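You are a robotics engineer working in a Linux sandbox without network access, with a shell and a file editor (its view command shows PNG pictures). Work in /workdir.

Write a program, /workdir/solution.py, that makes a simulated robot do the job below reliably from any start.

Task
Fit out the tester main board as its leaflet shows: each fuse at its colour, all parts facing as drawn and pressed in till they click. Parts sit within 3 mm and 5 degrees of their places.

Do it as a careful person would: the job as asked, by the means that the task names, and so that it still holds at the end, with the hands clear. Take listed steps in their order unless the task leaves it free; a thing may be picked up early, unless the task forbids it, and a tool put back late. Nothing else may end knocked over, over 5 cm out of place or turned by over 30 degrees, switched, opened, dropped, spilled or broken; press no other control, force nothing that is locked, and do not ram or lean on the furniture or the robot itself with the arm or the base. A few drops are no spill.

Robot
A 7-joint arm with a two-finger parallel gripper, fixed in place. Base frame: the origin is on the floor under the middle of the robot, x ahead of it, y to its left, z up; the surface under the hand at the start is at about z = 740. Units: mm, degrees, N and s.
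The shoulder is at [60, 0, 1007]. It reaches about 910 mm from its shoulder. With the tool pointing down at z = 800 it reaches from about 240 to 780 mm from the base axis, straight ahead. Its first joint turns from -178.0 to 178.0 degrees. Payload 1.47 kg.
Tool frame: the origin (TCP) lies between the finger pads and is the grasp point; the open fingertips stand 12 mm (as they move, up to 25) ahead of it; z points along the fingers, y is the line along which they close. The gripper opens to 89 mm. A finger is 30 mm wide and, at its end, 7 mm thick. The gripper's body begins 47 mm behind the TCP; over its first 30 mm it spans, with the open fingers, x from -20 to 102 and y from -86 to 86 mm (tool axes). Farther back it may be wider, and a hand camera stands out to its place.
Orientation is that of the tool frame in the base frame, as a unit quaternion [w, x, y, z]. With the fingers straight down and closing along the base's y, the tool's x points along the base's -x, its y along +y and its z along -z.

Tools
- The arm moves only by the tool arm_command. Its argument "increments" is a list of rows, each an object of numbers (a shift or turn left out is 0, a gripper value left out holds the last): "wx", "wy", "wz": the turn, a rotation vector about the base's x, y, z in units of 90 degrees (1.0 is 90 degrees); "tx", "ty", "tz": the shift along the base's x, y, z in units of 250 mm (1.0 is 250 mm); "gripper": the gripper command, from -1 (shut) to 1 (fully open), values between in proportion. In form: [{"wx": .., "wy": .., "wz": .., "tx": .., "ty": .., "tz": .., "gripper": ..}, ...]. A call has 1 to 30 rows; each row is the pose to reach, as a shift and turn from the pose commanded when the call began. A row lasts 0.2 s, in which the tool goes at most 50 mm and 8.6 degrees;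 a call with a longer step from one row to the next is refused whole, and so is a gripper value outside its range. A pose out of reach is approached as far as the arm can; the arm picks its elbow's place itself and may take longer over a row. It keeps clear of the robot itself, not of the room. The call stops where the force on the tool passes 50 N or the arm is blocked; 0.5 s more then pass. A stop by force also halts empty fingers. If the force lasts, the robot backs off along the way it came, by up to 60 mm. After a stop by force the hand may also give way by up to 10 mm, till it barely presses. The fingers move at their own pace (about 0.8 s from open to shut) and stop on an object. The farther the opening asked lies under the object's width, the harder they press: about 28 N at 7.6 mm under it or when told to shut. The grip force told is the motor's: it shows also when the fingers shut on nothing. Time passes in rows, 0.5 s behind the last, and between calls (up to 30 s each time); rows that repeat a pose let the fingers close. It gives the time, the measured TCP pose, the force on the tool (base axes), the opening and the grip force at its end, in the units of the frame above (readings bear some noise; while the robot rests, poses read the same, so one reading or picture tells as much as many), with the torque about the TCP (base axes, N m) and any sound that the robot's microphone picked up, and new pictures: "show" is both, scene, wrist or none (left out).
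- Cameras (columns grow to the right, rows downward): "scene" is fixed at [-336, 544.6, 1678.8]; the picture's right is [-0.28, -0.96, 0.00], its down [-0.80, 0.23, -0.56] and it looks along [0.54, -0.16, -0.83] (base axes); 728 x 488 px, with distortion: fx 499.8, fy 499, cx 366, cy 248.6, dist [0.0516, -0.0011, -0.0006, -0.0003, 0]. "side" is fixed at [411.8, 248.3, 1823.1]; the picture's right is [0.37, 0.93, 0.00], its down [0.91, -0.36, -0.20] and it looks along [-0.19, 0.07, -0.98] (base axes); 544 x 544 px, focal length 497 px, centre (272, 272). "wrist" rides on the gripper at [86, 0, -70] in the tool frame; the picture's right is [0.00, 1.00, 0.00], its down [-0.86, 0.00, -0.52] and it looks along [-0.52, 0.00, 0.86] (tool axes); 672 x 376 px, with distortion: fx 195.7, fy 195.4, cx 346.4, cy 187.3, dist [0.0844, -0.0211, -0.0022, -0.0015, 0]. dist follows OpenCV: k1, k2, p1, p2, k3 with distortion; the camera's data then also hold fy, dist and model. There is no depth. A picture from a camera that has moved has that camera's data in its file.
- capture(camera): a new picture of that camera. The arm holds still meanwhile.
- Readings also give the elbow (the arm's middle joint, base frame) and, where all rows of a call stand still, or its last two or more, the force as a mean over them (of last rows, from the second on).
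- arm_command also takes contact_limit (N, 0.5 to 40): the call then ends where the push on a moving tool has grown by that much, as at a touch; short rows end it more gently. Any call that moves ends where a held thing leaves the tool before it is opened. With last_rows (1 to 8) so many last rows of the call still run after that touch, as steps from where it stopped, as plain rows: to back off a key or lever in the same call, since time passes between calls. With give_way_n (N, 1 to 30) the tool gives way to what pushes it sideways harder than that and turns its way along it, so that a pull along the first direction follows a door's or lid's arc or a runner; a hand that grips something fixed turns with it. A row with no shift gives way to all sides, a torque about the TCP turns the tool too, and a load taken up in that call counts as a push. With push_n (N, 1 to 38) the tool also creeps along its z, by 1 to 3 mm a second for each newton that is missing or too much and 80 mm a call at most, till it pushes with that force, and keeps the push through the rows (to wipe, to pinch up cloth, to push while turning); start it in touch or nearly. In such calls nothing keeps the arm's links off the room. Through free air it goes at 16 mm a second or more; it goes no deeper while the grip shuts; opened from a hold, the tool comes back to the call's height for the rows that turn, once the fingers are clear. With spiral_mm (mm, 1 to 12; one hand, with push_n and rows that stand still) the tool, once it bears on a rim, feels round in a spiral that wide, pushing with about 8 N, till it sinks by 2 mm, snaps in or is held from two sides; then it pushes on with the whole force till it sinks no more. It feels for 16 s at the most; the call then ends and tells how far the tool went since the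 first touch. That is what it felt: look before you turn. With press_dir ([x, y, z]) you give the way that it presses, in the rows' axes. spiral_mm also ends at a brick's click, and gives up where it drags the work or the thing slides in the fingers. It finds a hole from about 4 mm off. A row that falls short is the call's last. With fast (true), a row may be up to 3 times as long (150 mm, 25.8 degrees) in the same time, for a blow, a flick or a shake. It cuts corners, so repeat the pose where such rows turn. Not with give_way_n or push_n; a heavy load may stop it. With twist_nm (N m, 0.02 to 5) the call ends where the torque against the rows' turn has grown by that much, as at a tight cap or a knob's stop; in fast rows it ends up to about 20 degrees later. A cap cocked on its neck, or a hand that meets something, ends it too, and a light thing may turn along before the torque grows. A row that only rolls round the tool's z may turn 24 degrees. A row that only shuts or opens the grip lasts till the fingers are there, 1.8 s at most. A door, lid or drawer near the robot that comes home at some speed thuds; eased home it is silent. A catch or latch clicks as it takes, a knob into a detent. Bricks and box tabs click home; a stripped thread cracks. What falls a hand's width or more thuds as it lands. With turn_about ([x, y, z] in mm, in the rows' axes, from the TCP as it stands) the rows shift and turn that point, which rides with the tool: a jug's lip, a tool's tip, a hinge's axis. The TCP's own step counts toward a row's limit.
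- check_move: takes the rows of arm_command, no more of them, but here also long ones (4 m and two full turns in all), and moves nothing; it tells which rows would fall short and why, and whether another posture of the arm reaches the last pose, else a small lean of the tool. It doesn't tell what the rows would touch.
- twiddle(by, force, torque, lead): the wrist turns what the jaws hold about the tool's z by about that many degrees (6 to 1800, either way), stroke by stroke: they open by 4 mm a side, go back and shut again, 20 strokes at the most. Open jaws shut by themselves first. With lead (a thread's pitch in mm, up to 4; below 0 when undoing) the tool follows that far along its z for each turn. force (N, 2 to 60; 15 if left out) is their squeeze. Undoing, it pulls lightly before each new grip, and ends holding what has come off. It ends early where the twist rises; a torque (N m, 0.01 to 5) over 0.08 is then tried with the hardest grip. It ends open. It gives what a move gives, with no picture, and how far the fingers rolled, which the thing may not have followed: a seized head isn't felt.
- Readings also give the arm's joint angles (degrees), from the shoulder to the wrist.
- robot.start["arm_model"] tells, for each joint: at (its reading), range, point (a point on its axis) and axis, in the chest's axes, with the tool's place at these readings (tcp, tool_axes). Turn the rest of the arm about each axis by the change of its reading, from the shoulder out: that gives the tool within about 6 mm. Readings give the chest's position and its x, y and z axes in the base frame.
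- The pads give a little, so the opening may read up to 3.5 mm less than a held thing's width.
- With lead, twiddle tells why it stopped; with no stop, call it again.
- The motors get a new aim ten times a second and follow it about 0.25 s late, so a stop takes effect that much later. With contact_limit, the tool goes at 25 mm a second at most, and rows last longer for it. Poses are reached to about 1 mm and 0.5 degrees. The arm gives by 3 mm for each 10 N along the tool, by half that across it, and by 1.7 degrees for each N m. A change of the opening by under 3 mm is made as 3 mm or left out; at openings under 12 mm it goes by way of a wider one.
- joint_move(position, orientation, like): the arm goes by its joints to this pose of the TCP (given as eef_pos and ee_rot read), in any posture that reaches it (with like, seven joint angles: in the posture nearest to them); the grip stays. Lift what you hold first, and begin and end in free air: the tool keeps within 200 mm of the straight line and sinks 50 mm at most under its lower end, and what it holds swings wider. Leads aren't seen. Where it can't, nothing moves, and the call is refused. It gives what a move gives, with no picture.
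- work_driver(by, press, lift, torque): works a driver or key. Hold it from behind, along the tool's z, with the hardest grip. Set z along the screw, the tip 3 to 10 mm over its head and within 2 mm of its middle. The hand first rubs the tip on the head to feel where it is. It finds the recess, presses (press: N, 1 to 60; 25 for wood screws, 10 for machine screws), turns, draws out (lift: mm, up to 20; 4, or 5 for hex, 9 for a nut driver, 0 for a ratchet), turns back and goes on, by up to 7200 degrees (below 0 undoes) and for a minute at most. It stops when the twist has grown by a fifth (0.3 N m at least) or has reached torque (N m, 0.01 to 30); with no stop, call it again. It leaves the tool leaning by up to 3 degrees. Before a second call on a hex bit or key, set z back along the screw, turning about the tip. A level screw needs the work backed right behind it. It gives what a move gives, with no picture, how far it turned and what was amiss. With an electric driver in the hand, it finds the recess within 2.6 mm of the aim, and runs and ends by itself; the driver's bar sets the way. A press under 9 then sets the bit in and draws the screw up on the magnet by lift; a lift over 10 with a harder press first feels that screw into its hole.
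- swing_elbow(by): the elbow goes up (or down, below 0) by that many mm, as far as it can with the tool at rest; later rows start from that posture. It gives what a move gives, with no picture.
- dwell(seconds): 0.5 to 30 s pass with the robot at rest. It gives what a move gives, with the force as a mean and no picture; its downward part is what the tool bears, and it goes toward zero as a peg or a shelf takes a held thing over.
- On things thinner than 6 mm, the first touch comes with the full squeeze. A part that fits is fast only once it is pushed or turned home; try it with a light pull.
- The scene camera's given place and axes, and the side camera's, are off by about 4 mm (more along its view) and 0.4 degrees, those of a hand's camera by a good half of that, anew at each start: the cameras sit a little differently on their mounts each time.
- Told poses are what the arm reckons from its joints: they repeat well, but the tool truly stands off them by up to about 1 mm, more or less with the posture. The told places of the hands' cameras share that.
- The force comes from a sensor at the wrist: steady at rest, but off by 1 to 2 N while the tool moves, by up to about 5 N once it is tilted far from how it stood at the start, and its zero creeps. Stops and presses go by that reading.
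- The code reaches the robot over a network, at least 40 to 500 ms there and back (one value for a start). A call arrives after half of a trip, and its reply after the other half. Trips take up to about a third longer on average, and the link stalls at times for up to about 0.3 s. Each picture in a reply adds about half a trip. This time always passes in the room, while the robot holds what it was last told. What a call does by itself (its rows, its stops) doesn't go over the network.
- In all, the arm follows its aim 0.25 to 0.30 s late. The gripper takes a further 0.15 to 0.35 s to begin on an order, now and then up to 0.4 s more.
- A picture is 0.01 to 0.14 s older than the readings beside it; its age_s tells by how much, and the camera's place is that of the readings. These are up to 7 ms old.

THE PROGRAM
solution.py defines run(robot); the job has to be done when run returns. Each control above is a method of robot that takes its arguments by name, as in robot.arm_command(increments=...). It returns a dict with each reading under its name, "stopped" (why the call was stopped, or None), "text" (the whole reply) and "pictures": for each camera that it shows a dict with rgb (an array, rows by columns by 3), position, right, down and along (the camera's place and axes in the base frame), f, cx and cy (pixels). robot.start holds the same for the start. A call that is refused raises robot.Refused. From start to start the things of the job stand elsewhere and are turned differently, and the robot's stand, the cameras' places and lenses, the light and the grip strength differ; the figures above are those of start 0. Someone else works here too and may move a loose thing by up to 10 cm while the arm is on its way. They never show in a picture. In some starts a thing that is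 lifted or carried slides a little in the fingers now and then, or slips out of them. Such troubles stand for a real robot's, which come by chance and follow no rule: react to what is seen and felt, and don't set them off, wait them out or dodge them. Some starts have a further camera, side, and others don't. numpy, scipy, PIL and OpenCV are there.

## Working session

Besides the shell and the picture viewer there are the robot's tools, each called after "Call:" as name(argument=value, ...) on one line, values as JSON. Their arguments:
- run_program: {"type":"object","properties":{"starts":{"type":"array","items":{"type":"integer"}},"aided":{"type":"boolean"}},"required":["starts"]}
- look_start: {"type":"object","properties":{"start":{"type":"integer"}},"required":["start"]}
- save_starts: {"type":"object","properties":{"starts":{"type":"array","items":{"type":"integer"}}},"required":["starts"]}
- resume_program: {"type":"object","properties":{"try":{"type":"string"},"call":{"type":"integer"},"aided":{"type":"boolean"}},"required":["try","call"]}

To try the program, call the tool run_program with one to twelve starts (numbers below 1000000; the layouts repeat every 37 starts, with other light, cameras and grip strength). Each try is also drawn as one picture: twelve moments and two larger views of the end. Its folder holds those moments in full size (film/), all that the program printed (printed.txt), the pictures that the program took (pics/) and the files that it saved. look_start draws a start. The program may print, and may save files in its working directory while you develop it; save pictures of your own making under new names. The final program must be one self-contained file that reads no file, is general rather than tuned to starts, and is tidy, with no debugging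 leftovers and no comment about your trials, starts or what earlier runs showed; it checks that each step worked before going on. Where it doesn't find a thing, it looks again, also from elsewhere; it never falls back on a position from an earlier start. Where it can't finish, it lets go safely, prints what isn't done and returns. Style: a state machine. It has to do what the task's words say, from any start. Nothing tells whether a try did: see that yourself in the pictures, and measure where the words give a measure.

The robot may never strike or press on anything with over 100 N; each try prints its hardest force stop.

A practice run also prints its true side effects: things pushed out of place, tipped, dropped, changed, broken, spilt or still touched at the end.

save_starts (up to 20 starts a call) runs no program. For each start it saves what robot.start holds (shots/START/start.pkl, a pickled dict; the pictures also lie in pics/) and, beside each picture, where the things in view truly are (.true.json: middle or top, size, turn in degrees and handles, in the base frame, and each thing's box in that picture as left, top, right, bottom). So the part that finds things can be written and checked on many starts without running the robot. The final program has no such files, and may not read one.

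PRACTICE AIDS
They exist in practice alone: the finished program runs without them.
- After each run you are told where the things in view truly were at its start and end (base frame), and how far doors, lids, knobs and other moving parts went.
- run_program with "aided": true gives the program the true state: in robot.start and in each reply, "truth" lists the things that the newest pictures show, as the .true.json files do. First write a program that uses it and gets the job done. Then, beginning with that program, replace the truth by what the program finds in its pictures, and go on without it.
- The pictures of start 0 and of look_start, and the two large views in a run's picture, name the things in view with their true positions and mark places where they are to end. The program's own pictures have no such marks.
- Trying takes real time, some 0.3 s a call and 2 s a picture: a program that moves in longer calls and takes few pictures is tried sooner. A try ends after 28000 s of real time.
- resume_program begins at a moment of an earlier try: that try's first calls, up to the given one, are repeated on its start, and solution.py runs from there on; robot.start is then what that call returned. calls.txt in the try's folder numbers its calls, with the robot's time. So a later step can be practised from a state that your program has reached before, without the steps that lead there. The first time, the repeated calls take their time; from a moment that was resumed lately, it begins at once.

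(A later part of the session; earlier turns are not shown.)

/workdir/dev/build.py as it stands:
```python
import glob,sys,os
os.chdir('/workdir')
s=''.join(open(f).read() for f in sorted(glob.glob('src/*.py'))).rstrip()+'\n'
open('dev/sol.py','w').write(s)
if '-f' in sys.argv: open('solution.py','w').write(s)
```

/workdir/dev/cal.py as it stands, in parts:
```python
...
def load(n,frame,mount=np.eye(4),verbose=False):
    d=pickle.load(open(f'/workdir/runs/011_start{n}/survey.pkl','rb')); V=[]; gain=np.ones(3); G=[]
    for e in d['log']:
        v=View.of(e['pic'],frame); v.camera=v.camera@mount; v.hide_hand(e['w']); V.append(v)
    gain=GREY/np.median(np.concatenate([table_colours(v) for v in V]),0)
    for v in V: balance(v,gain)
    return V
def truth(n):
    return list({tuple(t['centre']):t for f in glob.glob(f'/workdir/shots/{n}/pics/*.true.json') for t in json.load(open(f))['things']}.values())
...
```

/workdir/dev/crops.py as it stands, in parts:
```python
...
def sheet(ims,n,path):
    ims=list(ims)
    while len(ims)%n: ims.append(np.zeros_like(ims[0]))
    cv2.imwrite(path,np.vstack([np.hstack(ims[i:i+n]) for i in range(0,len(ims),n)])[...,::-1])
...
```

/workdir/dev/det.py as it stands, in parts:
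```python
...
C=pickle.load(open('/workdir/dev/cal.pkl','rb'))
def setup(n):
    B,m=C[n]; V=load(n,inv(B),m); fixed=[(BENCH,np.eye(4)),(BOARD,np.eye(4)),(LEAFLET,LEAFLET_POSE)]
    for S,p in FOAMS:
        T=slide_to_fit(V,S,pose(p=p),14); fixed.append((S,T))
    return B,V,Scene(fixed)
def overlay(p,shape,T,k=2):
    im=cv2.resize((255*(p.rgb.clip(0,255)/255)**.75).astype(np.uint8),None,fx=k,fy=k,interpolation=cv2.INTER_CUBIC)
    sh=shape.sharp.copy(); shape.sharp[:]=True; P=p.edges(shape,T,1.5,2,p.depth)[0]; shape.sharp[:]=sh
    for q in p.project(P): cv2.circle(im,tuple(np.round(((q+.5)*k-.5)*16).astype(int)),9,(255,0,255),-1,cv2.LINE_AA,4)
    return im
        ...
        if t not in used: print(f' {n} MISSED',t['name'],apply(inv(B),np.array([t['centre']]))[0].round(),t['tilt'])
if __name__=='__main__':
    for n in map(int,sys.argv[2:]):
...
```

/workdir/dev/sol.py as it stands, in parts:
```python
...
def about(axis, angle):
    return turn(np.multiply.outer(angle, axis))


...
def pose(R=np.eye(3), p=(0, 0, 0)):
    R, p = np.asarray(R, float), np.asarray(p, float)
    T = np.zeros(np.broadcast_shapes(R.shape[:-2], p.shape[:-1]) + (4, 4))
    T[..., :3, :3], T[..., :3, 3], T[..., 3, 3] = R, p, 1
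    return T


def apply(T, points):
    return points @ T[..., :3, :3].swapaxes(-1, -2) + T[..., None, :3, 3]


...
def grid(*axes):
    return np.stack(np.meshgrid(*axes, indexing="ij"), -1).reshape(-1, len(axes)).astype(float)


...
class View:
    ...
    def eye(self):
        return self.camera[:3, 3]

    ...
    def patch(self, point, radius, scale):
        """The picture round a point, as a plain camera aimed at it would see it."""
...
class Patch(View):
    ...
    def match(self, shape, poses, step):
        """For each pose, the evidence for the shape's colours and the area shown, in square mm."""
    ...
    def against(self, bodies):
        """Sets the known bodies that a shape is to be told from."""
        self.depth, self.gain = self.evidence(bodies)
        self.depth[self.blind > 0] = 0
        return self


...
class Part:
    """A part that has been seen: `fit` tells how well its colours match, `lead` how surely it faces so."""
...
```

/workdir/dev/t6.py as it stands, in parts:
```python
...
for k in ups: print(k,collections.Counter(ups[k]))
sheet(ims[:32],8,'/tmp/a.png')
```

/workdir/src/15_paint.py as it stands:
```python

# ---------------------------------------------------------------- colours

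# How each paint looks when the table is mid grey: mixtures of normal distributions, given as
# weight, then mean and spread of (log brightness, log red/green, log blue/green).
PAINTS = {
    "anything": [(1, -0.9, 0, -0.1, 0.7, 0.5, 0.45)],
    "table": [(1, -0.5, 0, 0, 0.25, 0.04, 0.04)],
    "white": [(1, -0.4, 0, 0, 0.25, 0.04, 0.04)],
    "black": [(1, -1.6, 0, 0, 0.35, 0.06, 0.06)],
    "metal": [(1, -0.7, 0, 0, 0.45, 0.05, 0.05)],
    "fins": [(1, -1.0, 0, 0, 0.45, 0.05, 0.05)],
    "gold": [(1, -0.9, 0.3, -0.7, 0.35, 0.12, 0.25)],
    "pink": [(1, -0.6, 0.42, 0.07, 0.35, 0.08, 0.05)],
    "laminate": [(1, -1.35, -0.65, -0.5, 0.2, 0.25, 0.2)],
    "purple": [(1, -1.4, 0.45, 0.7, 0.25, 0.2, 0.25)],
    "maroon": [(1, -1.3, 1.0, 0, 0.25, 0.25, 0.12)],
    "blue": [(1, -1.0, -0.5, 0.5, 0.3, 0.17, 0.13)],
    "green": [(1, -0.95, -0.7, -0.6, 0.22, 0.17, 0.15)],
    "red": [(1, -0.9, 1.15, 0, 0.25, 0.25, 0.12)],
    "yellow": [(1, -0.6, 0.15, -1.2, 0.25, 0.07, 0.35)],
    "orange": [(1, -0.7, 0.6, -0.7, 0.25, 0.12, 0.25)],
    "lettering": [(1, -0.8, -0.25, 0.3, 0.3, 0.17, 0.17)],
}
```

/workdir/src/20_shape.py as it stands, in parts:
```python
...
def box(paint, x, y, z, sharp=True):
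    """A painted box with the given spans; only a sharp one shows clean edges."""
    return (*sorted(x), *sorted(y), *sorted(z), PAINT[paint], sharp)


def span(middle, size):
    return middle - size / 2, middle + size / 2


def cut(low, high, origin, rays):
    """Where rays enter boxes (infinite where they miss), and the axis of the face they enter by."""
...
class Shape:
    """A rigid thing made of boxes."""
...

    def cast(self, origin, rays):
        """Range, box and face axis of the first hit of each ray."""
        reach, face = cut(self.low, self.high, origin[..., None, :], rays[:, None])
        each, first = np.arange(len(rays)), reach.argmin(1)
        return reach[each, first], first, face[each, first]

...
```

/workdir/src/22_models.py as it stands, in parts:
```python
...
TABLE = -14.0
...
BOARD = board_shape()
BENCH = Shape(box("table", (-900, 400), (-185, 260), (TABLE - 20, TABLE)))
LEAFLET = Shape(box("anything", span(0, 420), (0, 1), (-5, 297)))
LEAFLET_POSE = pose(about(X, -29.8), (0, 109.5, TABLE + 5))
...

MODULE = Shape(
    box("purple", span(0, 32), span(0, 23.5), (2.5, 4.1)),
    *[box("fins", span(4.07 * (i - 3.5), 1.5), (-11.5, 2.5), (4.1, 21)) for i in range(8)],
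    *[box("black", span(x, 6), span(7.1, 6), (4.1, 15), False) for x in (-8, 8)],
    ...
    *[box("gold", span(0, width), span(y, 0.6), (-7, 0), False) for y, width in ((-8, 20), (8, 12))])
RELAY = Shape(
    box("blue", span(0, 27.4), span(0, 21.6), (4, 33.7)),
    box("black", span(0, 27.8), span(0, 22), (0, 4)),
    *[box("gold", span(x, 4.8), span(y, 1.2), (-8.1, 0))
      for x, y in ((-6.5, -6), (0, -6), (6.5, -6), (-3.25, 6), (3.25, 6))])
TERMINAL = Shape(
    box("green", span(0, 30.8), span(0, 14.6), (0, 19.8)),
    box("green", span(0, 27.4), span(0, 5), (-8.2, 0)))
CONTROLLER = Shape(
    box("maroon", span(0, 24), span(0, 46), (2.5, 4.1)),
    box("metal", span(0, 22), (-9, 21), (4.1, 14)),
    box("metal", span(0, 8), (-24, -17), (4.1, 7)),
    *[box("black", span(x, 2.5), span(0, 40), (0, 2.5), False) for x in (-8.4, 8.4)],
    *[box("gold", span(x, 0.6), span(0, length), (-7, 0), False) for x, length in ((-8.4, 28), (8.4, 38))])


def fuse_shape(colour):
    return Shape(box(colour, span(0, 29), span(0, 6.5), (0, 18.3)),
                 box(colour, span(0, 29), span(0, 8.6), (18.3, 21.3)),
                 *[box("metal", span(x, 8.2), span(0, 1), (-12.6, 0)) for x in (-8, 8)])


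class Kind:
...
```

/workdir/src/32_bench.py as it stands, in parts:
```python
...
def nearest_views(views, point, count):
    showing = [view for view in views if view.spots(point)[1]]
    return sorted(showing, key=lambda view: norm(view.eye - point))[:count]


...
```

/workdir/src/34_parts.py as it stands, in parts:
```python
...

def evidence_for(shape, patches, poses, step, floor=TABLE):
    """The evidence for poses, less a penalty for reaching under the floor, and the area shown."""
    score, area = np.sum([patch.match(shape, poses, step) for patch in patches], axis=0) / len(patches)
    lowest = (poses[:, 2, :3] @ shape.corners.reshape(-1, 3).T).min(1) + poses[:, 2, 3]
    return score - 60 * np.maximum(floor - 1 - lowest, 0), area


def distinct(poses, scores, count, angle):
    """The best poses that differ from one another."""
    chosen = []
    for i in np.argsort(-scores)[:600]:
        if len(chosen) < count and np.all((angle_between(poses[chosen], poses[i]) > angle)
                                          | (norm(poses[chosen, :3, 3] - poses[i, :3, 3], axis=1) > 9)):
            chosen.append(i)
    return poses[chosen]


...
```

```bash
cd /workdir; python3 - <<'E'
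import re
s=open('src/22_models.py').read()
a=s.index('RELAY = Shape('); b=s.index('def fuse_shape')
s=s[:a]+'''RELAY = Shape(
    box("blue", span(0, 27.4), span(0, 21.4), (4, 33.5)),
    box("black", span(0, 27.8), span(0, 21.8), (0, 4)),
    box("lettering", span(0, 21), (1.5, 6), (33.5, 33.55), False),
    box("lettering", span(0, 21), (-5, -2), (33.5, 33.55), False),
    *[box("gold", span(x, 4.8), span(y, 1.2), (-8.1, 0))
      for x, y in ((-6.5, -6), (0, -6), (6.5, -6), (-3.25, 6), (3.25, 6))])
TERMINAL = Shape(
    box("green", span(0, 30.6), span(0, 14.4), (0, 19.6)),
    box("green", span(0, 27.2), span(0, 5), (-8.2, 0)),
    *[box("hole", span(7.6 * (i - 1.5), 4.5), (-7.25, -7.2), (4, 9.5), False) for i in range(4)],
    *[box("screw", span(7.6 * (i - 1.5), 4), span(0, 4), (19.6, 19.65), False) for i in range(4)])
CONTROLLER = Shape(
    box("maroon", span(0, 26), span(0, 52), (2.5, 4.1)),
    box("metal", span(0, 23.6), (-10.8, 24.9), (4.1, 11.9)),
    box("white", span(0, 20), (-4.9, 19.3), (11.9, 11.95)),
    box("metal", span(0, 8.6), (-26.6, -19.5), (4.1, 7.2)),
    *[box("black", span(x, 2.5), span(0, 40), (0, 2.5), False) for x in (-8.4, 8.4)],
    *[box("gold", span(x, 0.6), span(0, length), (-7, 0), False) for x, length in ((-8.4, 28), (8.4, 38))])


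'''+s[b:]
s=s.replace('''

MODULE = Shape(''','''
FIXTURES = [(BENCH, np.eye(4)), (BOARD, np.eye(4)), (LEAFLET, LEAFLET_POSE)]
SURROUNDINGS = Shape(box("anything", (-560, 560), (260, 320), (TABLE, 900)),
                     box("anything", (-560, -397), (-135, 12), (TABLE, 0)),
                     box("anything", (-560, -460), (50, 260), (TABLE, 90)),
                     box("anything", (-460, -415), (140, 175), (TABLE, -5)))

MODULE = Shape(''')
open('src/22_models.py','w').write(s)
s=open('src/15_paint.py').read()
s=s.replace('''    "lettering"''','''    "hole": [(1, -1.5, -0.4, -0.35, 0.3, 0.25, 0.25)],
    "screw": [(1, -1.0, -0.3, -0.25, 0.3, 0.25, 0.25)],
    "lettering"''')
open('src/15_paint.py','w').write(s)
E
cat > src/24_relief.py <<'E'


# ---------------------------------------------------------------- free space

class Relief:
    """Height maps of bodies, one for each of MARGINS by which the bodies are widened."""
    MARGINS, CORNER, SIZE = (1, 3, 6, 14), np.array([-560, -480]), np.array([1120, 800])
    TIGHT, SNUG, ROOMY, WIDE = range(4)

    def __init__(self, bodies):
        self.height = np.full((len(self.MARGINS), *self.SIZE), TABLE, np.float32)
        for shape, T in bodies:
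            window, height = self.tile(shape, T.tobytes())
            np.maximum(self.height[window], height, out=self.height[window])

    @classmethod
    @lru_cache(64)
    def tile(cls, shape, packed_pose):
        T = np.frombuffer(packed_pose).reshape(4, 4)
        corners = apply(T, shape.corners)[..., :2] - cls.CORNER
        first, last = (np.clip(ends, 0, cls.SIZE).astype(int) for ends in (corners.min(1) - 2, corners.max(1) + 2))
        start, stop = np.maximum(first.min(0) - 15, 0), np.minimum(last.max(0) + 15, cls.SIZE)
        height = np.full(stop - start, TABLE, np.float32)
        for low, high, a, b in zip(shape.low, shape.high, first, last):
            above = grid(np.arange(a[0], b[0]), np.arange(a[1], b[1]), [1000]) + [*cls.CORNER, 0]
            top = 1000 - cut(low - [0.3, 0.3, 0], high + [0.3, 0.3, 0], apply(inv(T), above), -T[2, :3])[0]
            window = height[a[0] - start[0]:b[0] - start[0], a[1] - start[1]:b[1] - start[1]]
            np.maximum(window, top.reshape(b - a), out=window)
        discs = [cv2.getStructuringElement(cv2.MORPH_ELLIPSE, (2 * r + 1,) * 2) for r in cls.MARGINS]
        return np.s_[:, start[0]:stop[0], start[1]:stop[1]], np.array([cv2.dilate(height, disc) for disc in discs])

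    def gaps(self, poses, points, level):
        """How far above the map each point is when it rides on each pose."""
        points = np.c_[points, np.ones(len(points))].T.astype(np.float32)
        x, y, z = np.moveaxis(poses[..., :3, :], -2, 0).astype(np.float32) @ points
        i, j = (np.clip(v + np.float32(0.5 - corner), 0, size - 1).astype(np.int32)
                for v, corner, size in zip((x, y), self.CORNER, self.SIZE))
        return z - self.height[level].take(i * self.SIZE[1] + j)

    def gap(self, poses, points, level):
        return self.gaps(poses, points, level).min(-1)


@lru_cache(None)
def ground():
    return Relief(FIXTURES)
E
python3 - <<'E'
s=open('/workdir/src/34_parts.py').read()
old=s[s.index('def evidence_for'):s.index('def distinct')]
new='''def evidence_for(shape, patches, poses, step):
    """The evidence for poses, less a penalty for reaching into the fixtures, and the area shown."""
    score, area = np.sum([patch.match(shape, poses, step) for patch in patches], axis=0) / len(patches)
    under = TABLE - 1 - shape.lowest(poses)
    inside = -2 - ground().gap(poses, shape.core, Relief.TIGHT)
    return score - 60 * np.maximum(np.maximum(under, inside), 0), area


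'''
s=s.replace(old,new)
open('/workdir/src/34_parts.py','w').write(s)
s=open('/workdir/src/20_shape.py').read()
s=s.replace('''
    def cast(self''','''        self.core = self.middle + grid(*[(-1, 0, 1)] * 3) * np.maximum(self.size / 2 - (4, 4, 10), 0)

    def lowest(self, poses):
        return (poses[..., 2, :3] @ self.corners.reshape(-1, 3).T).min(-1) + poses[..., 2, 3]

    def cast(self''')
open('/workdir/src/20_shape.py','w').write(s)
E
cd dev; python3 build.py; sed -i 's/fixed=\[(BENCH,np.eye(4)),(BOARD,np.eye(4)),(LEAFLET,LEAFLET_POSE)\]/fixed=list(FIXTURES)/' det.py
export OMP_NUM_THREADS=1 OPENBLAS_NUM_THREADS=1
python3 det.py b 0 1 2 4 6 9 > /tmp/o1 2>&1 & python3 det.py b 10 12 13 20 21 24 > /tmp/o2 2>&1; wait; cat /tmp/o1 /tmp/o2 | cut -c1-150
```

```text
0 time 0.7 41.2
 0 load module    [327  73   1] vote 0.72 fit 1.28 e 0.23 a 838 lead 50 d [-8.   5.7  1.8] yaw 151 tilt 14/0 xz 0.1 BAD
 0 yellow fuse    [-422 -121    3] vote 0.57 fit 1.64 e 0.27 a 427 lead 107 d [-145.5  216.2   13.6] yaw -86 tilt 7/87 xz -1.0 BAD
 0 green fuse     [ 59 -58  22] vote 0.54 fit 0.68 e 0.35 a 323 lead 64 d [ 294.4 -120.4   32.7] yaw 16 tilt 84/87 xz -0.0 BAD
 0 green fuse     [-107  -68    5] vote 0.52 fit 0.78 e 0.42 a 432 lead 75 d [169.6 -10.6  15.8] yaw 13 tilt -34/87 xz -0.1 BAD
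 0 green fuse     [  2 -59  19] vote 0.51 fit 0.55 e 0.31 a 353 lead 91 d [253.2 -81.   29.2] yaw 25 tilt 76/87 xz 0.3 BAD
 0 load module    [342 -30   2] vote 0.50 fit 1.13 e 0.39 a 775 lead 265 d [0.1 1.7 1.9] yaw -6 tilt 17/0 xz 0.3 BAD
 0 load module    [  72 -117    2] vote 0.44 fit 1.08 e 0.37 a 670 lead 115 d [0.3 3.3 2.5] yaw -2 tilt 14/0 xz 0.1 BAD
 0 red fuse       [-414  -44   13] vote 0.43 fit 0.69 e 0.21 a 438 lead 339 d [-110.7   69.     2.5] yaw 17 tilt 155/0 xz 0.4 BAD
 0 controller     [-27 128  29] vote 0.43 fit 1.11 e 0.18 a 1062 lead 212 
 0 red fuse       [-421  -41    6] vote 0.33 fit 1.48 e 0.25 a 193 lead 36 d [-113.1   76.    -4.8] yaw 0 tilt 178/0 xz -0.0 BAD
 0 controller     [-348  148   -4] vote 0.28 fit 0.72 e 0.38 a 852 lead 18 
1 time 0.4 34.8
 1 terminal block [29 61 16] vote 0.65 fit 0.95 e 0.42 a 634 lead 28 d [-2.2  1.7  1.9] yaw -1 tilt 16/0 xz 0.0 BAD
 1 controller     [ -26 -104   -2] vote 0.62 fit 0.84 e 0.34 a 1326 lead 733 
 1 load module    [  53 -102    2] vote 0.57 fit 0.99 e 0.26 a 762 lead 230 d [5.6 8.3 1.6] yaw 8 tilt 55/0 xz 0.8 BAD
 1 yellow fuse    [-416 -118   11] vote 0.57 fit 1.55 e 0.25 a 460 lead 224 d [-209.4   62.7   -0.4] yaw 4 tilt 158/0 xz -0.2 BAD
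 1 load module    [163  38   2] vote 0.54 fit 1.13 e 0.31 a 900 lead 234 d [-5.4 -0.3  2.2] yaw 2 tilt 36/0 xz 0.5 BAD
 1 green fuse     [ 59 -57  19] vote 0.51 fit 0.53 e 0.33 a 393 lead 116 d [ 206.8 -114.9   29.3] yaw -18 tilt 79/87 xz -0.1 BAD
 1 green fuse     [-51 -61  19] vote 0.49 fit 0.53 e 0.30 a 423 lead 79 d [126.2 -39.9  28.7] yaw -23 tilt 72/87 xz -0.3 BAD
 1 red fuse       [-420  -43    2] vote 0.45 fit 1.79 e 0.25 a 408 lead 364 d [  0.8 113.9  12.5] yaw 3 tilt 87/87 xz 0.1 BAD
 1 controller     [-24 123  24] vote 0.44 fit 1.37 e 0.21 a 1094 lead 140 
 1 load module    [  55 -111    2] vote 0.37 fit 0.96 e 0.41 a 515 lead 186 d [1.1 0.9 2.4] yaw -4 tilt 20/0 xz -0.3 BAD
2 time 0.4 31.9
 2 load module    [102  56   9] vote 0.76 fit 2.35 e 0.37 a 890 lead 54 d [ 2.2 -2.3 -4.1] yaw -172 tilt 24/0 xz 0.2 BAD
 2 controller     [-242  171   -5] vote 0.61 fit 1.34 e 0.49 a 669 lead 287 
 2 yellow fuse    [-407 -120   22] vote 0.58 fit 0.75 e 0.26 a 406 lead 32 d [-237.1   97.3   32.8] yaw 20 tilt 61/90 xz -0.5 BAD
 2 load module    [108 -46  12] vote 0.54 fit 2.34 e 0.39 a 885 lead 66 d [ 1.5 -0.1 -1.8] yaw 171 tilt 68/0 xz 0.5 BAD
 2 green fuse     [ 59 -58  19] vote 0.49 fit 0.55 e 0.30 a 281 lead 25 d [237.3 -91.9  29.1] yaw 71 tilt 80/87 xz -0.1 BAD
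 2 green fuse     [  4 -59  20] vote 0.47 fit 0.57 e 0.34 a 372 lead 95 d [197.8 -53.3  31. ] yaw 76 tilt 85/87 xz -0.1 BAD
 2 green fuse     [-51 -61  16] vote 0.46 fit 0.53 e 0.28 a 409 lead 245 d [157.3 -15.6  26.5] yaw 65 tilt 77/87 xz -0.0 BAD
 2 red fuse       [-419  -42    3] vote 0.45 fit 1.78 e 0.26 a 407 lead 332 d [-112.5   73.7   -7.6] yaw 0 tilt 172/0 xz 0.1 BAD
 2 green fuse     [-107  -61   17] vote 0.44 fit 0.54 e 0.31 a 351 lead 216 d [117.9  23.9  27.9] yaw 71 tilt 85/87 xz -0.1 BAD
 2 controller     [-29 122  27] vote 0.44 fit 1.25 e 0.17 a 1112 lead 251 
 2 load module    [99 55 14] vote 0.43 fit 0.99 e 0.43 a 686 lead 82 d [-0.6 -1.1  0.8] yaw -4 tilt 28/0 xz -0.5 BAD
 2 load module    [348 154   4] vote 0.42 fit 1.27 e 0.43 a 824 lead 241 d [-1.7 -1.6  4.1] yaw 4 tilt 21/0 xz -0.1 BAD
4 time 0.5 35.0
 4 controller     [-184  -32   -5] vote 0.86 fit 2.44 e 0.41 a 1195 lead 179 
 4 controller     [-183  -35   -4] vote 0.74 fit 0.68 e 0.40 a 1191 lead 188 
 4 load module    [301 141   0] vote 0.62 fit 1.67 e 0.37 a 975 lead 362 d [-0.3  0.1  0.1] yaw -6 tilt 2/0 xz 0.0 BAD
 4 yellow fuse    [-415 -118    6] vote 0.58 fit 1.73 e 0.23 a 446 lead 266 d [-312.1   58.9   15.4] yaw 76 tilt 63/90 xz -0.3 BAD
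 4 green fuse     [-51 -60  17] vote 0.54 fit 0.69 e 0.27 a 333 lead 265 d [ 115.3 -127.5    5.2] yaw -4 tilt 173/0 xz -0.1 BAD
 4 green fuse     [ 59 -60  17] vote 0.52 fit 0.56 e 0.26 a 334 lead 213 d [ 193.4 -205.2    5.9] yaw 7 tilt 167/0 xz -0.2 BAD
 4 green fuse     [-107  -62   16] vote 0.51 fit 0.64 e 0.25 a 332 lead 150 d [ 74.9 -89.    4.3] yaw -2 tilt 167/0 xz 0.0 BAD
 4 controller     [-26 117  25] vote 0.44 fit 1.25 e 0.15 a 990 lead 123 
 4 red fuse       [-418  -43    4] vote 0.43 fit 1.55 e 0.21 a 450 lead 146 d [-103.   -16.    13.6] yaw 4 tilt 84/87 xz -0.1 BAD
 4 load module    [  84 -128    1] vote 0.42 fit 0.84 e 0.38 a 795 lead 340 d [-0.2  0.5  0.7] yaw -3 tilt 13/0 xz -0.2 BAD
 4 controller     [-28 116  19] vote 0.42 fit 0.93 e 0.18 a 540 lead 240 
 4 load module    [-180 -121   -6] vote 0.35 fit 0.65 e 0.10 a 346 lead 88 d [-182.5  191.6   -6.3] yaw -49 tilt 87/0 xz -0.0 BAD
 4 load module    [350 113   4] vote 0.32 fit 0.97 e 0.35 a 823 lead 215 d [-3.5 -2.5  3.5] yaw -5 tilt 23/0 xz 0.3 BAD
6 time 0.4 39.3
 6 load module    [-22   7  13] vote 0.74 fit 2.15 e 0.41 a 842 lead 78 d [ 0.3  1.3 -2.3] yaw 8 tilt 50/1 xz -0.3 BAD
 6 controller     [-374   40   -4] vote 0.72 fit 1.07 e 0.44 a 1303 lead 1400 
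 6 terminal block [-87  50   9] vote 0.71 fit 0.89 e 0.57 a 694 lead 31 d [ 0.6  7.8 -0.5] yaw 179 tilt -4/56 xz -0.0 BAD
 6 load module    [154  34   2] vote 0.62 fit 1.13 e 0.31 a 846 lead 43 d [-0.1  6.7  1.5] yaw -76 tilt 51/0 xz -0.7 BAD
 6 load module    [324 -59   3] vote 0.61 fit 1.10 e 0.36 a 802 lead 97 d [9.8 8.3 3. ] yaw 6 tilt 38/0 xz 0.0 BAD
 6 load module    [ 146 -160    0] vote 0.59 fit 1.38 e 0.50 a 694 lead 253 d [1.4 1.7 0. ] yaw -4 tilt 14/0 xz -0.2 BAD
 6 yellow fuse    [-422 -119    4] vote 0.48 fit 1.87 e 0.28 a 443 lead 252 d [-99.9 250.4  13.8] yaw 82 tilt 68/90 xz -0.2 BAD
 6 red fuse       [-421  -42    1] vote 0.47 fit 1.63 e 0.30 a 387 lead 227 d [20.1 88.1 10.3] yaw -64 tilt 90/87 xz -0.1 BAD
 6 green fuse     [ 61 -59  17] vote 0.45 fit 0.66 e 0.33 a 290 lead 118 d [  48.1 -212.    26.2] yaw 39 tilt 89/87 xz -0.0 BAD
 6 controller     [-28 127  30] vote 0.45 fit 1.07 e 0.19 a 1090 lead 713 
 6 load module    [329 -67   2] vote 0.44 fit 0.60 e 0.38 a 552 lead 12 d [1.7 3.8 1.1] yaw -47 tilt 39/0 xz -0.6 BAD
 6 load module    [163  34   3] vote 0.40 fit 1.00 e 0.36 a 490 lead 65 d [ 0.2 -2.3  2.8] yaw 7 tilt 40/0 xz -0.6 BAD
 6 controller     [-144  115   20] vote 0.33 fit 1.91 e 0.23 a 1213 lead 126 
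 6 controller     [-155  120   22] vote 0.33 fit 2.17 e 0.39 a 603 lead 124 
 6 red fuse       [-204   -9  -10] vote 0.28 fit 0.57 e 0.14 a 107 lead 70 d [  53.2 -129.5   -0.6] yaw 17 tilt -1/87 xz -0.1 BAD
9 time 0.5 41.3
 9 relay          [ -54 -133   -2] vote 0.85 fit 3.05 e 0.62 a 1183 lead 168 d [ 1.1 -0.5  1. ] yaw 1 tilt -5/90 xz -0.0 BAD
 9 terminal block [305 111  -2] vote 0.80 fit 2.52 e 0.33 a 584 lead 32 d [-1.9 -1.1  5.8] yaw -97 tilt 2/90 xz -0.0 BAD
 9 controller     [-328   37   -5] vote 0.76 fit 1.06 e 0.57 a 986 lead 720 
 9 load module    [169 -46  -2] vote 0.69 fit 2.01 e 0.42 a 803 lead 131 d [ 0.6 -0.4  0.3] yaw -22 tilt 1/93 xz 0.1 BAD
 9 load module    [ 338 -107    2] vote 0.65 fit 1.73 e 0.55 a 679 lead 520 d [0.9 0.4 2.6] yaw -0 tilt 5/0 xz 0.1 BAD
 9 load module    [  99 -138    2] vote 0.63 fit 0.90 e 0.38 a 606 lead 2 d [1.8 3.1 2.5] yaw 148 tilt 47/0 xz 0.7 BAD
 9 yellow fuse    [-409 -120   13] vote 0.55 fit 1.31 e 0.29 a 425 lead 177 d [-54.5 230.4  23.8] yaw 3 tilt 57/87 xz 0.6 BAD
 9 green fuse     [289 110   4] vote 0.54 fit 0.88 e 0.26 a 680 lead 271 d [ 162.3 -512.2   -6.3] yaw 84 tilt 77/0 xz -0.4 BAD
 9 red fuse       [-422  -41    2] vote 0.43 fit 1.75 e 0.30 a 367 lead 233 d [-11.6  49.5  12.3] yaw -54 tilt 88/87 xz -0.1 BAD
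 9 load module    [ 106 -136    4] vote 0.36 fit 0.59 e 0.43 a 535 lead 213 d [ 3.7 -4.7  4.9] yaw 15 tilt 11/0 xz 0.2 BAD
 9 load module    [169 -48  -2] vote 0.32 fit 0.68 e 0.40 a 535 lead 53 d [-1.5 -0.5  0.7] yaw 20 tilt 4/93 xz -0.1 BAD
 9 red fuse       [-204  -55  -10] vote 0.29 fit 0.57 e 0.18 a 59 lead 62 d [ -25.7 -167.8    0.6] yaw 36 tilt -12/87 xz -0.0 BAD
 9 green fuse     [ 62 -56  22] vote 0.28 fit 0.62 e 0.35 a 370 lead 177 d [  -4.2 -285.8   11.5] yaw -11 tilt 158/0 xz 0.3 BAD
10 time 0.7 35.1
 10 green fuse     [31 91  9] vote 0.88 fit 2.30 e 0.21 a 832 lead 53 d [311.4  50.6  19.2] yaw 77 tilt 25/87 xz 0.2 BAD
 10 controller     [ -92 -135   -4] vote 0.85 fit 1.27 e 0.51 a 1124 lead 994 
 10 load module    [168 107  16] vote 0.78 fit 1.80 e 0.15 a 768 lead 41 d [-7.5 15.4 10.3] yaw -148 tilt -95/116 xz 0.3 BAD
 10 green fuse     [29 85 21] vote 0.71 fit 0.55 e 0.19 a 817 lead 29 d [305.8  47.6  31.6] yaw 83 tilt 40/87 xz 0.2 BAD
 10 load module    [187 103   5] vote 0.69 fit 2.01 e 0.40 a 544 lead 127 d [ 2.8 -0.5 -1. ] yaw -3 tilt -7/116 xz 0.9 BAD
 10 yellow fuse    [-407 -119   17] vote 0.58 fit 0.96 e 0.25 a 426 lead 195 d [-206.   184.7   26.9] yaw 74 tilt 69/87 xz -0.3 BAD
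 10 load module    [362  61   3] vote 0.51 fit 1.37 e 0.40 a 840 lead 289 d [-3.8 -1.4  3.3] yaw -166 tilt 49/0 xz -0.3 BAD
 10 green fuse     [ 58 -60  17] vote 0.49 fit 0.54 e 0.33 a 322 lead 201 d [223.6 -75.8  27.4] yaw -80 tilt 86/87 xz 0.1 BAD
 10 controller     [-29 124  29] vote 0.45 fit 1.10 e 0.13 a 1109 lead 195 
 10 red fuse       [-421  -41    2] vote 0.45 fit 1.58 e 0.26 a 399 lead 142 d [-113.7   76.1   -8.6] yaw -3 tilt 173/0 xz -0.1 BAD
 10 green fuse     [-107  -60   15] vote 0.44 fit 0.53 e 0.28 a 332 lead 142 d [106.7  40.8  25.2] yaw -89 tilt 87/87 xz 0.0 BAD
 10 load module    [ 316 -123    1] vote 0.42 fit 1.05 e 0.43 a 723 lead 220 d [1.4 1.9 1. ] yaw 3 tilt 12/0 xz -0.2 BAD
 10 yellow fuse    [-415 -117    6] vote 0.26 fit 1.51 e 0.19 a 246 lead 56 d [-209.7  191.6   16.1] yaw 65 tilt 72/87 xz 0.3 BAD
 10 MISSED green terminal block [28. 83.  7.] 90
12 time 0.5 35.8
 12 controller     [-62  88  18] vote 0.84 fit 0.68 e 0.19 a 1256 lead 276 
 12 terminal block [376  72  -5] vote 0.80 fit 2.75 e 0.31 a 875 lead 46 d [1.  0.4 2.6] yaw 178 tilt -19/90 xz -0.1 BAD
 12 load module    [334 149   2] vote 0.68 fit 1.45 e 0.45 a 589 lead 421 d [ 0.6 -0.6  2.5] yaw 1 tilt 4/0 xz 0.0 BAD
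 12 controller     [-97  90  13] vote 0.65 fit 0.71 e 0.18 a 839 lead 134 
 12 green fuse     [385  71   3] vote 0.60 fit 0.57 e 0.14 a 667 lead 86 d [ 123.6 -607.5   -7.2] yaw -77 tilt 111/0 xz -0.3 BAD
 12 load module    [ 135 -165    1] vote 0.60 fit 1.68 e 0.41 a 416 lead 181 d [0.3 0.2 1.2] yaw 6 tilt 12/0 xz 0.0 BAD
 12 controller     [-105   99    5] vote 0.58 fit 1.12 e 0.18 a 295 lead 264 
 12 green fuse     [-50 -60  16] vote 0.55 fit 0.58 e 0.26 a 359 lead 239 d [  -7.8 -172.9    5.3] yaw 1 tilt 170/0 xz 0.0 BAD
 12 load module    [ 342 -131    0] vote 0.53 fit 1.14 e 0.42 a 743 lead 423 d [1.7 0.5 0.5] yaw -5 tilt 3/0 xz 0.0 BAD
 12 green fuse     [  4 -61  19] vote 0.52 fit 0.61 e 0.25 a 390 lead 39 d [  -8.3 -226.9    8.6] yaw -1 tilt 169/0 xz -0.1 BAD
 12 red fuse       [-412  -41   16] vote 0.51 fit 0.51 e 0.18 a 475 lead 111 d [-25.5 125.2   6. ] yaw 1 tilt 159/0 xz -0.3 BAD
 12 yellow fuse    [-422 -120    4] vote 0.47 fit 1.85 e 0.22 a 445 lead 270 d [  9.5 315.2  15. ] yaw 67 tilt 74/87 xz -0.1 BAD
 12 load module    [176 -83  -1] vote 0.42 fit 1.06 e 0.16 a 808 lead 19 d [ 2.3 -3.7 -0.1] yaw -46 tilt 90/0 xz 0.1 BAD
 12 controller     [-29 129  28] vote 0.38 fit 0.94 e 0.14 a 1082 lead 543 
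13 time 0.5 38.6
 13 relay          [-23  -3  15] vote 0.92 fit 2.31 e 0.30 a 1086 lead 48 d [ 2.7 -0.1 -5.4] yaw -5 tilt 49/0 xz -0.0 BAD
 13 terminal block [92 76  9] vote 0.87 fit 2.05 e 0.48 a 832 lead 194 d [0.1 1.4 2.9] yaw -1 tilt 12/90 xz -0.0 BAD
 13 terminal block [336 -56  -5] vote 0.82 fit 3.01 e 0.45 a 860 lead 243 d [0.4 1.1 2.3] yaw -1 tilt -9/90 xz -0.1 BAD
 13 relay          [-335  140    0] vote 0.72 fit 3.05 e 0.53 a 997 lead 125 d [-1.2  0.7  3.4] yaw 2 tilt 5/90 xz -0.0 BAD
 13 controller     [ -65 -108    1] vote 0.61 fit 1.94 e 0.50 a 708 lead 315 
 13 load module    [269 167   2] vote 0.53 fit 1.60 e 0.50 a 480 lead 270 d [-1.1  1.1  2.3] yaw 3 tilt 9/0 xz -0.1 BAD
 13 red fuse       [-413  -38   15] vote 0.51 fit 0.81 e 0.28 a 449 lead 260 d [-71.8  78.3  25.8] yaw 68 tilt 75/87 xz -0.3 BAD
 13 load module    [364  92   4] vote 0.51 fit 1.09 e 0.40 a 662 lead 3 d [-0.6  7.1  4.9] yaw 174 tilt 58/0 xz 0.4 BAD
 13 yellow fuse    [-419 -124   10] vote 0.49 fit 1.13 e 0.26 a 395 lead 166 d [-108.   202.5   -0.8] yaw 47 tilt 93/0 xz -1.0 BAD
 13 green fuse     [ 60 -59  19] vote 0.46 fit 0.56 e 0.33 a 398 lead 47 d [  67.5 -299.5    8.2] yaw 73 tilt 169/0 xz -0.2 BAD
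 13 green fuse     [  8 -60  18] vote 0.45 fit 0.70 e 0.31 a 388 lead 307 d [  66.1 -247.2    7.9] yaw 81 tilt 165/0 xz 0.2 BAD
 13 load module    [ 161 -152    5] vote 0.45 fit 1.33 e 0.54 a 716 lead 352 d [ 1.9 -3.7  5.3] yaw 5 tilt 8/0 xz -0.0 BAD
 13 red fuse       [-417  -42    6] vote 0.39 fit 1.58 e 0.28 a 264 lead 209 d [-76.1  82.2  17. ] yaw 81 tilt 80/87 xz -0.2 BAD
 13 load module    [399  86   2] vote 0.38 fit 1.60 e 0.12 a 867 lead 75 d [ -7.  -28.1   2.3] yaw 121 tilt 32/0 xz -0.2 BAD
 13 load module    [368  89  12] vote 0.25 fit 0.82 e 0.36 a 714 lead 123 d [-3.6  2.9 12.5] yaw 67 tilt 23/0 xz 0.4 BAD
20 time 0.5 36.5
 20 terminal block [ 97 -34   8] vote 0.87 fit 1.46 e 0.23 a 785 lead 41 d [2.9 1.3 1.6] yaw 91 tilt 25/90 xz 0.3 BAD
 20 controller     [ -80 -105   -1] vote 0.85 fit 0.64 e 0.25 a 1117 lead 361 
 20 load module    [177  12  -2] vote 0.76 fit 2.11 e 0.47 a 775 lead 181 d [0.9 2.2 0.6] yaw 5 tilt 1/94 xz 0.0 BAD
 20 load module    [  61 -157    1] vote 0.73 fit 1.90 e 0.46 a 788 lead 416 d [0.7 2.  1.9] yaw -6 tilt 17/0 xz -0.2 BAD
 20 load module    [ 275 -158   -1] vote 0.67 fit 2.01 e 0.51 a 781 lead 317 d [0.6 0.8 0.1] yaw 3 tilt 10/0 xz 0.1 BAD
 20 terminal block [342 135  -2] vote 0.65 fit 3.01 e 0.48 a 854 lead 81 d [ 0.6 -1.6  5.3] yaw -180 tilt 0/90 xz -0.0 BAD
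 20 yellow fuse    [-419 -117    9] vote 0.57 fit 1.16 e 0.19 a 405 lead 19 d [-270.2  300.2   20.1] yaw 75 tilt 69/87 xz 0.1 BAD
 20 load module    [360  24   1] vote 0.56 fit 1.57 e 0.52 a 821 lead 201 d [ 0.5 -0.   1.7] yaw -2 tilt 7/0 xz -0.1 BAD
 20 controller     [-31 117  31] vote 0.47 fit 0.94 e 0.17 a 1143 lead 20 
 20 red fuse       [-420  -43    3] vote 0.44 fit 1.76 e 0.26 a 388 lead 275 d [-113.9   74.8   -7. ] yaw 4 tilt 172/0 xz 0.1 BAD
 20 controller     [ -74 -104   -2] vote 0.28 fit 1.05 e 0.57 a 1040 lead 975 
21 time 0.5 41.9
 21 terminal block [351   7  -6] vote 0.80 fit 3.14 e 0.67 a 772 lead 453 d [0.2 0.1 0.5] yaw 179 tilt -0/90 xz 0.0 BAD
 21 load module    [172  59   5] vote 0.78 fit 1.69 e 0.26 a 940 lead 265 d [ 4.6 15.5  6.3] yaw 84 tilt -48/93 xz -0.0 BAD
 21 terminal block [258 116  -3] vote 0.76 fit 2.79 e 0.36 a 612 lead 31 d [-3.9 -2.9  3.8] yaw 81 tilt 14/90 xz -0.1 BAD
 21 load module    [181  44  -2] vote 0.73 fit 2.08 e 0.50 a 623 lead 138 d [ 0.5 -1.4 -0.3] yaw -9 tilt -3/93 xz -0.1 BAD
 21 load module    [133 -38  10] vote 0.69 fit 2.28 e 0.49 a 789 lead 284 d [ 0.5  0.7 -3.9] yaw 0 tilt 5/0 xz -0.1 BAD
 21 terminal block [262 116  -4] vote 0.68 fit 0.69 e 0.27 a 452 lead 119 d [-0.2 -5.9  3.1] yaw -80 tilt -11/90 xz 0.1 BAD
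 21 yellow fuse    [-409 -118    6] vote 0.57 fit 1.59 e 0.32 a 441 lead 220 d [-204.1   58.3   -5.1] yaw -2 tilt 128/0 xz -0.7 BAD
 21 load module    [ 147 -125    0] vote 0.52 fit 1.20 e 0.45 a 745 lead 148 d [ 5.1  1.1 -0.1] yaw 179 tilt 51/0 xz -0.0 BAD
 21 load module    [178  92   2] vote 0.51 fit 1.77 e 0.22 a 836 lead 130 d [17.4 -4.5  1.6] yaw -172 tilt 15/0 xz 0.0 BAD
 21 controller     [-335  143   -5] vote 0.49 fit 1.28 e 0.64 a 952 lead 1015 
 21 controller     [-17 123  33] vote 0.47 fit 1.65 e 0.22 a 967 lead 388 
 21 load module    [150  91   2] vote 0.46 fit 1.51 e 0.24 a 777 lead 17 d [-2.4 15.   1.5] yaw -85 tilt 33/0 xz 0.3 BAD
 21 red fuse       [-418  -43    3] vote 0.46 fit 1.74 e 0.27 a 398 lead 219 d [-111.9   73.1   -7.9] yaw -2 tilt 170/0 xz 0.2 BAD
 21 controller     [-36 120  21] vote 0.46 fit 0.54 e 0.25 a 987 lead 162 
 21 green fuse     [-52 -56  21] vote 0.44 fit 0.53 e 0.38 a 370 lead 146 d [190.2 -99.4  10.9] yaw -59 tilt 159/4 xz -0.0 BAD
 21 green fuse     [ 61 -60  17] vote 0.43 fit 0.62 e 0.37 a 319 lead 125 d [ 267.6 -182.3    6.3] yaw -59 tilt 173/4 xz 0.0 BAD
 21 load module    [155  68   9] vote 0.33 fit 0.55 e 0.30 a 786 lead 50 d [-15.   -4.8   8.3] yaw 100 tilt 19/0 xz -0.3 BAD
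 21 load module    [221 102   4] vote 0.28 fit 0.82 e 0.19 a 381 lead 96 d [ 55.5 -28.3   4. ] yaw -17 tilt 75/0 xz 0.9 BAD
 21 MISSED load module [162.  82.   0.] 0
24 time 0.5 37.4
 24 terminal block [166  72  -6] vote 0.88 fit 3.12 e 0.54 a 827 lead 404 d [-0.2 -0.1  2.2] yaw 180 tilt 0/90 xz 0.0 BAD
 24 terminal block [ 97 -48  12] vote 0.83 fit 1.59 e 0.34 a 778 lead 63 d [ 1.6 -1.3  6.8] yaw -0 tilt 22/90 xz 0.0 BAD
 24 load module    [109  57  11] vote 0.72 fit 2.36 e 0.37 a 832 lead 123 d [-0.2 -0.2 -1.9] yaw -4 tilt 30/0 xz 0.1 BAD
 24 terminal block [356  96  -5] vote 0.71 fit 2.87 e 0.41 a 816 lead 279 d [-1.4 -0.1  3.2] yaw 180 tilt -4/90 xz -0.1 BAD
 24 controller     [ -85 -134   -4] vote 0.64 fit 0.83 e 0.39 a 1042 lead 906 
 24 green fuse     [176  74  -3] vote 0.63 fit 0.72 e 0.17 a 659 lead 163 d [ 370.2 -179.2  -12.7] yaw -81 tilt 88/0 xz -0.4 BAD
 24 load module    [ 287 -125    3] vote 0.58 fit 0.82 e 0.32 a 864 lead 19 d [5.  0.8 4.7] yaw 142 tilt 64/0 xz 0.9 BAD
 24 yellow fuse    [-421 -119    5] vote 0.56 fit 2.05 e 0.32 a 421 lead 124 d [-121.5  128.5   -3.3] yaw -47 tilt 150/8 xz -0.2 BAD
 24 green fuse     [ 56 -56  22] vote 0.48 fit 0.54 e 0.33 a 378 lead 229 d [ 193.5 -185.4   12.8] yaw 5 tilt 162/0 xz 0.2 BAD
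 24 green fuse     [-51 -60  17] vote 0.47 fit 0.58 e 0.32 a 333 lead 223 d [ 115.  -113.     7.3] yaw -2 tilt 178/0 xz -0.0 BAD
 24 green fuse     [-106  -60   16] vote 0.45 fit 0.61 e 0.32 a 315 lead 222 d [ 75.7 -73.6   6.8] yaw 3 tilt 177/0 xz 0.0 BAD
 24 red fuse       [-421  -42    2] vote 0.45 fit 1.86 e 0.26 a 441 lead 180 d [-93.   55.1  13.7] yaw 3 tilt 91/87 xz 0.0 BAD
 24 load module    [ 211 -156    2] vote 0.36 fit 1.27 e 0.34 a 772 lead 253 d [3.5 4.7 2.9] yaw -98 tilt 83/0 xz -1.0 BAD
 24 load module    [ 227 -170   55] vote 0.35 fit 1.19 e 0.16 a 842 lead 69 d [  4.6 -16.4  56.7] yaw 89 tilt 50/0 xz -0.1 BAD
 24 load module    [-166   23   -2] vote 0.34 fit 1.38 e 0.10 a 566 lead 85 d [-219.3  170.2  -14.3] yaw -127 tilt 61/0 xz 0.0 BAD
 24 load module    [ 212 -163    0] vote 0.30 fit 1.43 e 0.51 a 335 lead 144 d [-1.3 -0.8  1.1] yaw -11 tilt 2/0 xz 0.0 BAD
```

```bash
cd /workdir/dev; cat > tru.py <<'E'
from det import *
def kind_of(t): return next(k for k in KINDS if all(w in t['name'] for w in k.name.split()))
def true_parts(n):
    """parts from the truth, right for those that stand or lie +y up"""
    B=C[n][0]; out=[]
    for t in truth(n):
        k=kind_of(t); R=about(Z,t['yaw'])@about(X,t['tilt']); T=inv(B)@pose(R,t['centre']-R@k.shape.middle)
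        p=Part(k,T); p.t=t; p.low=k.shape.lowest(T); p.simple=(t['tilt']<2 or 86<t['tilt']<95) and abs(p.low-TABLE)<1.5; out.append(p)
    return out
def show(p,k=2): return cv2.resize((255*(p.rgb.clip(0,255)/255)**.75).astype(np.uint8),None,fx=k,fy=k,interpolation=cv2.INTER_CUBIC)
if __name__=='__main__':
    ims=[];print({t['name']:t['size'] for t in truth(0) if t['tilt'] in (0,87,90)})
    for n in (0,1,6,20):
        B,m=C[n]; V=load(n,inv(B),m)
        for p in [p for p in true_parts(n) if p.simple and p.shape is MODULE][:2]:
            for v in nearest_views(V,p.middle,4):
                q=v.patch(p.middle,24,4).against(FIXTURES); ims+=[show(q,1),overlay(q,p.shape,p.pose,1)]
    sheet(ims[:48],8,'/tmp/a.png')
E
python3 tru.py
```

```text
{'load module': [32.0, 24.0, 28.0], 'blue relay': [28.0, 22.0, 42.0], 'green blade fuse': [29.0, 9.0, 34.0], 'red blade fuse': [29.0, 9.0, 34.0], 'yellow blade fuse': [29.0, 9.0, 34.0], 'orange blade fuse': [29.0, 9.0, 34.0], 'green terminal block': [31.0, 15.0, 28.0]}
```

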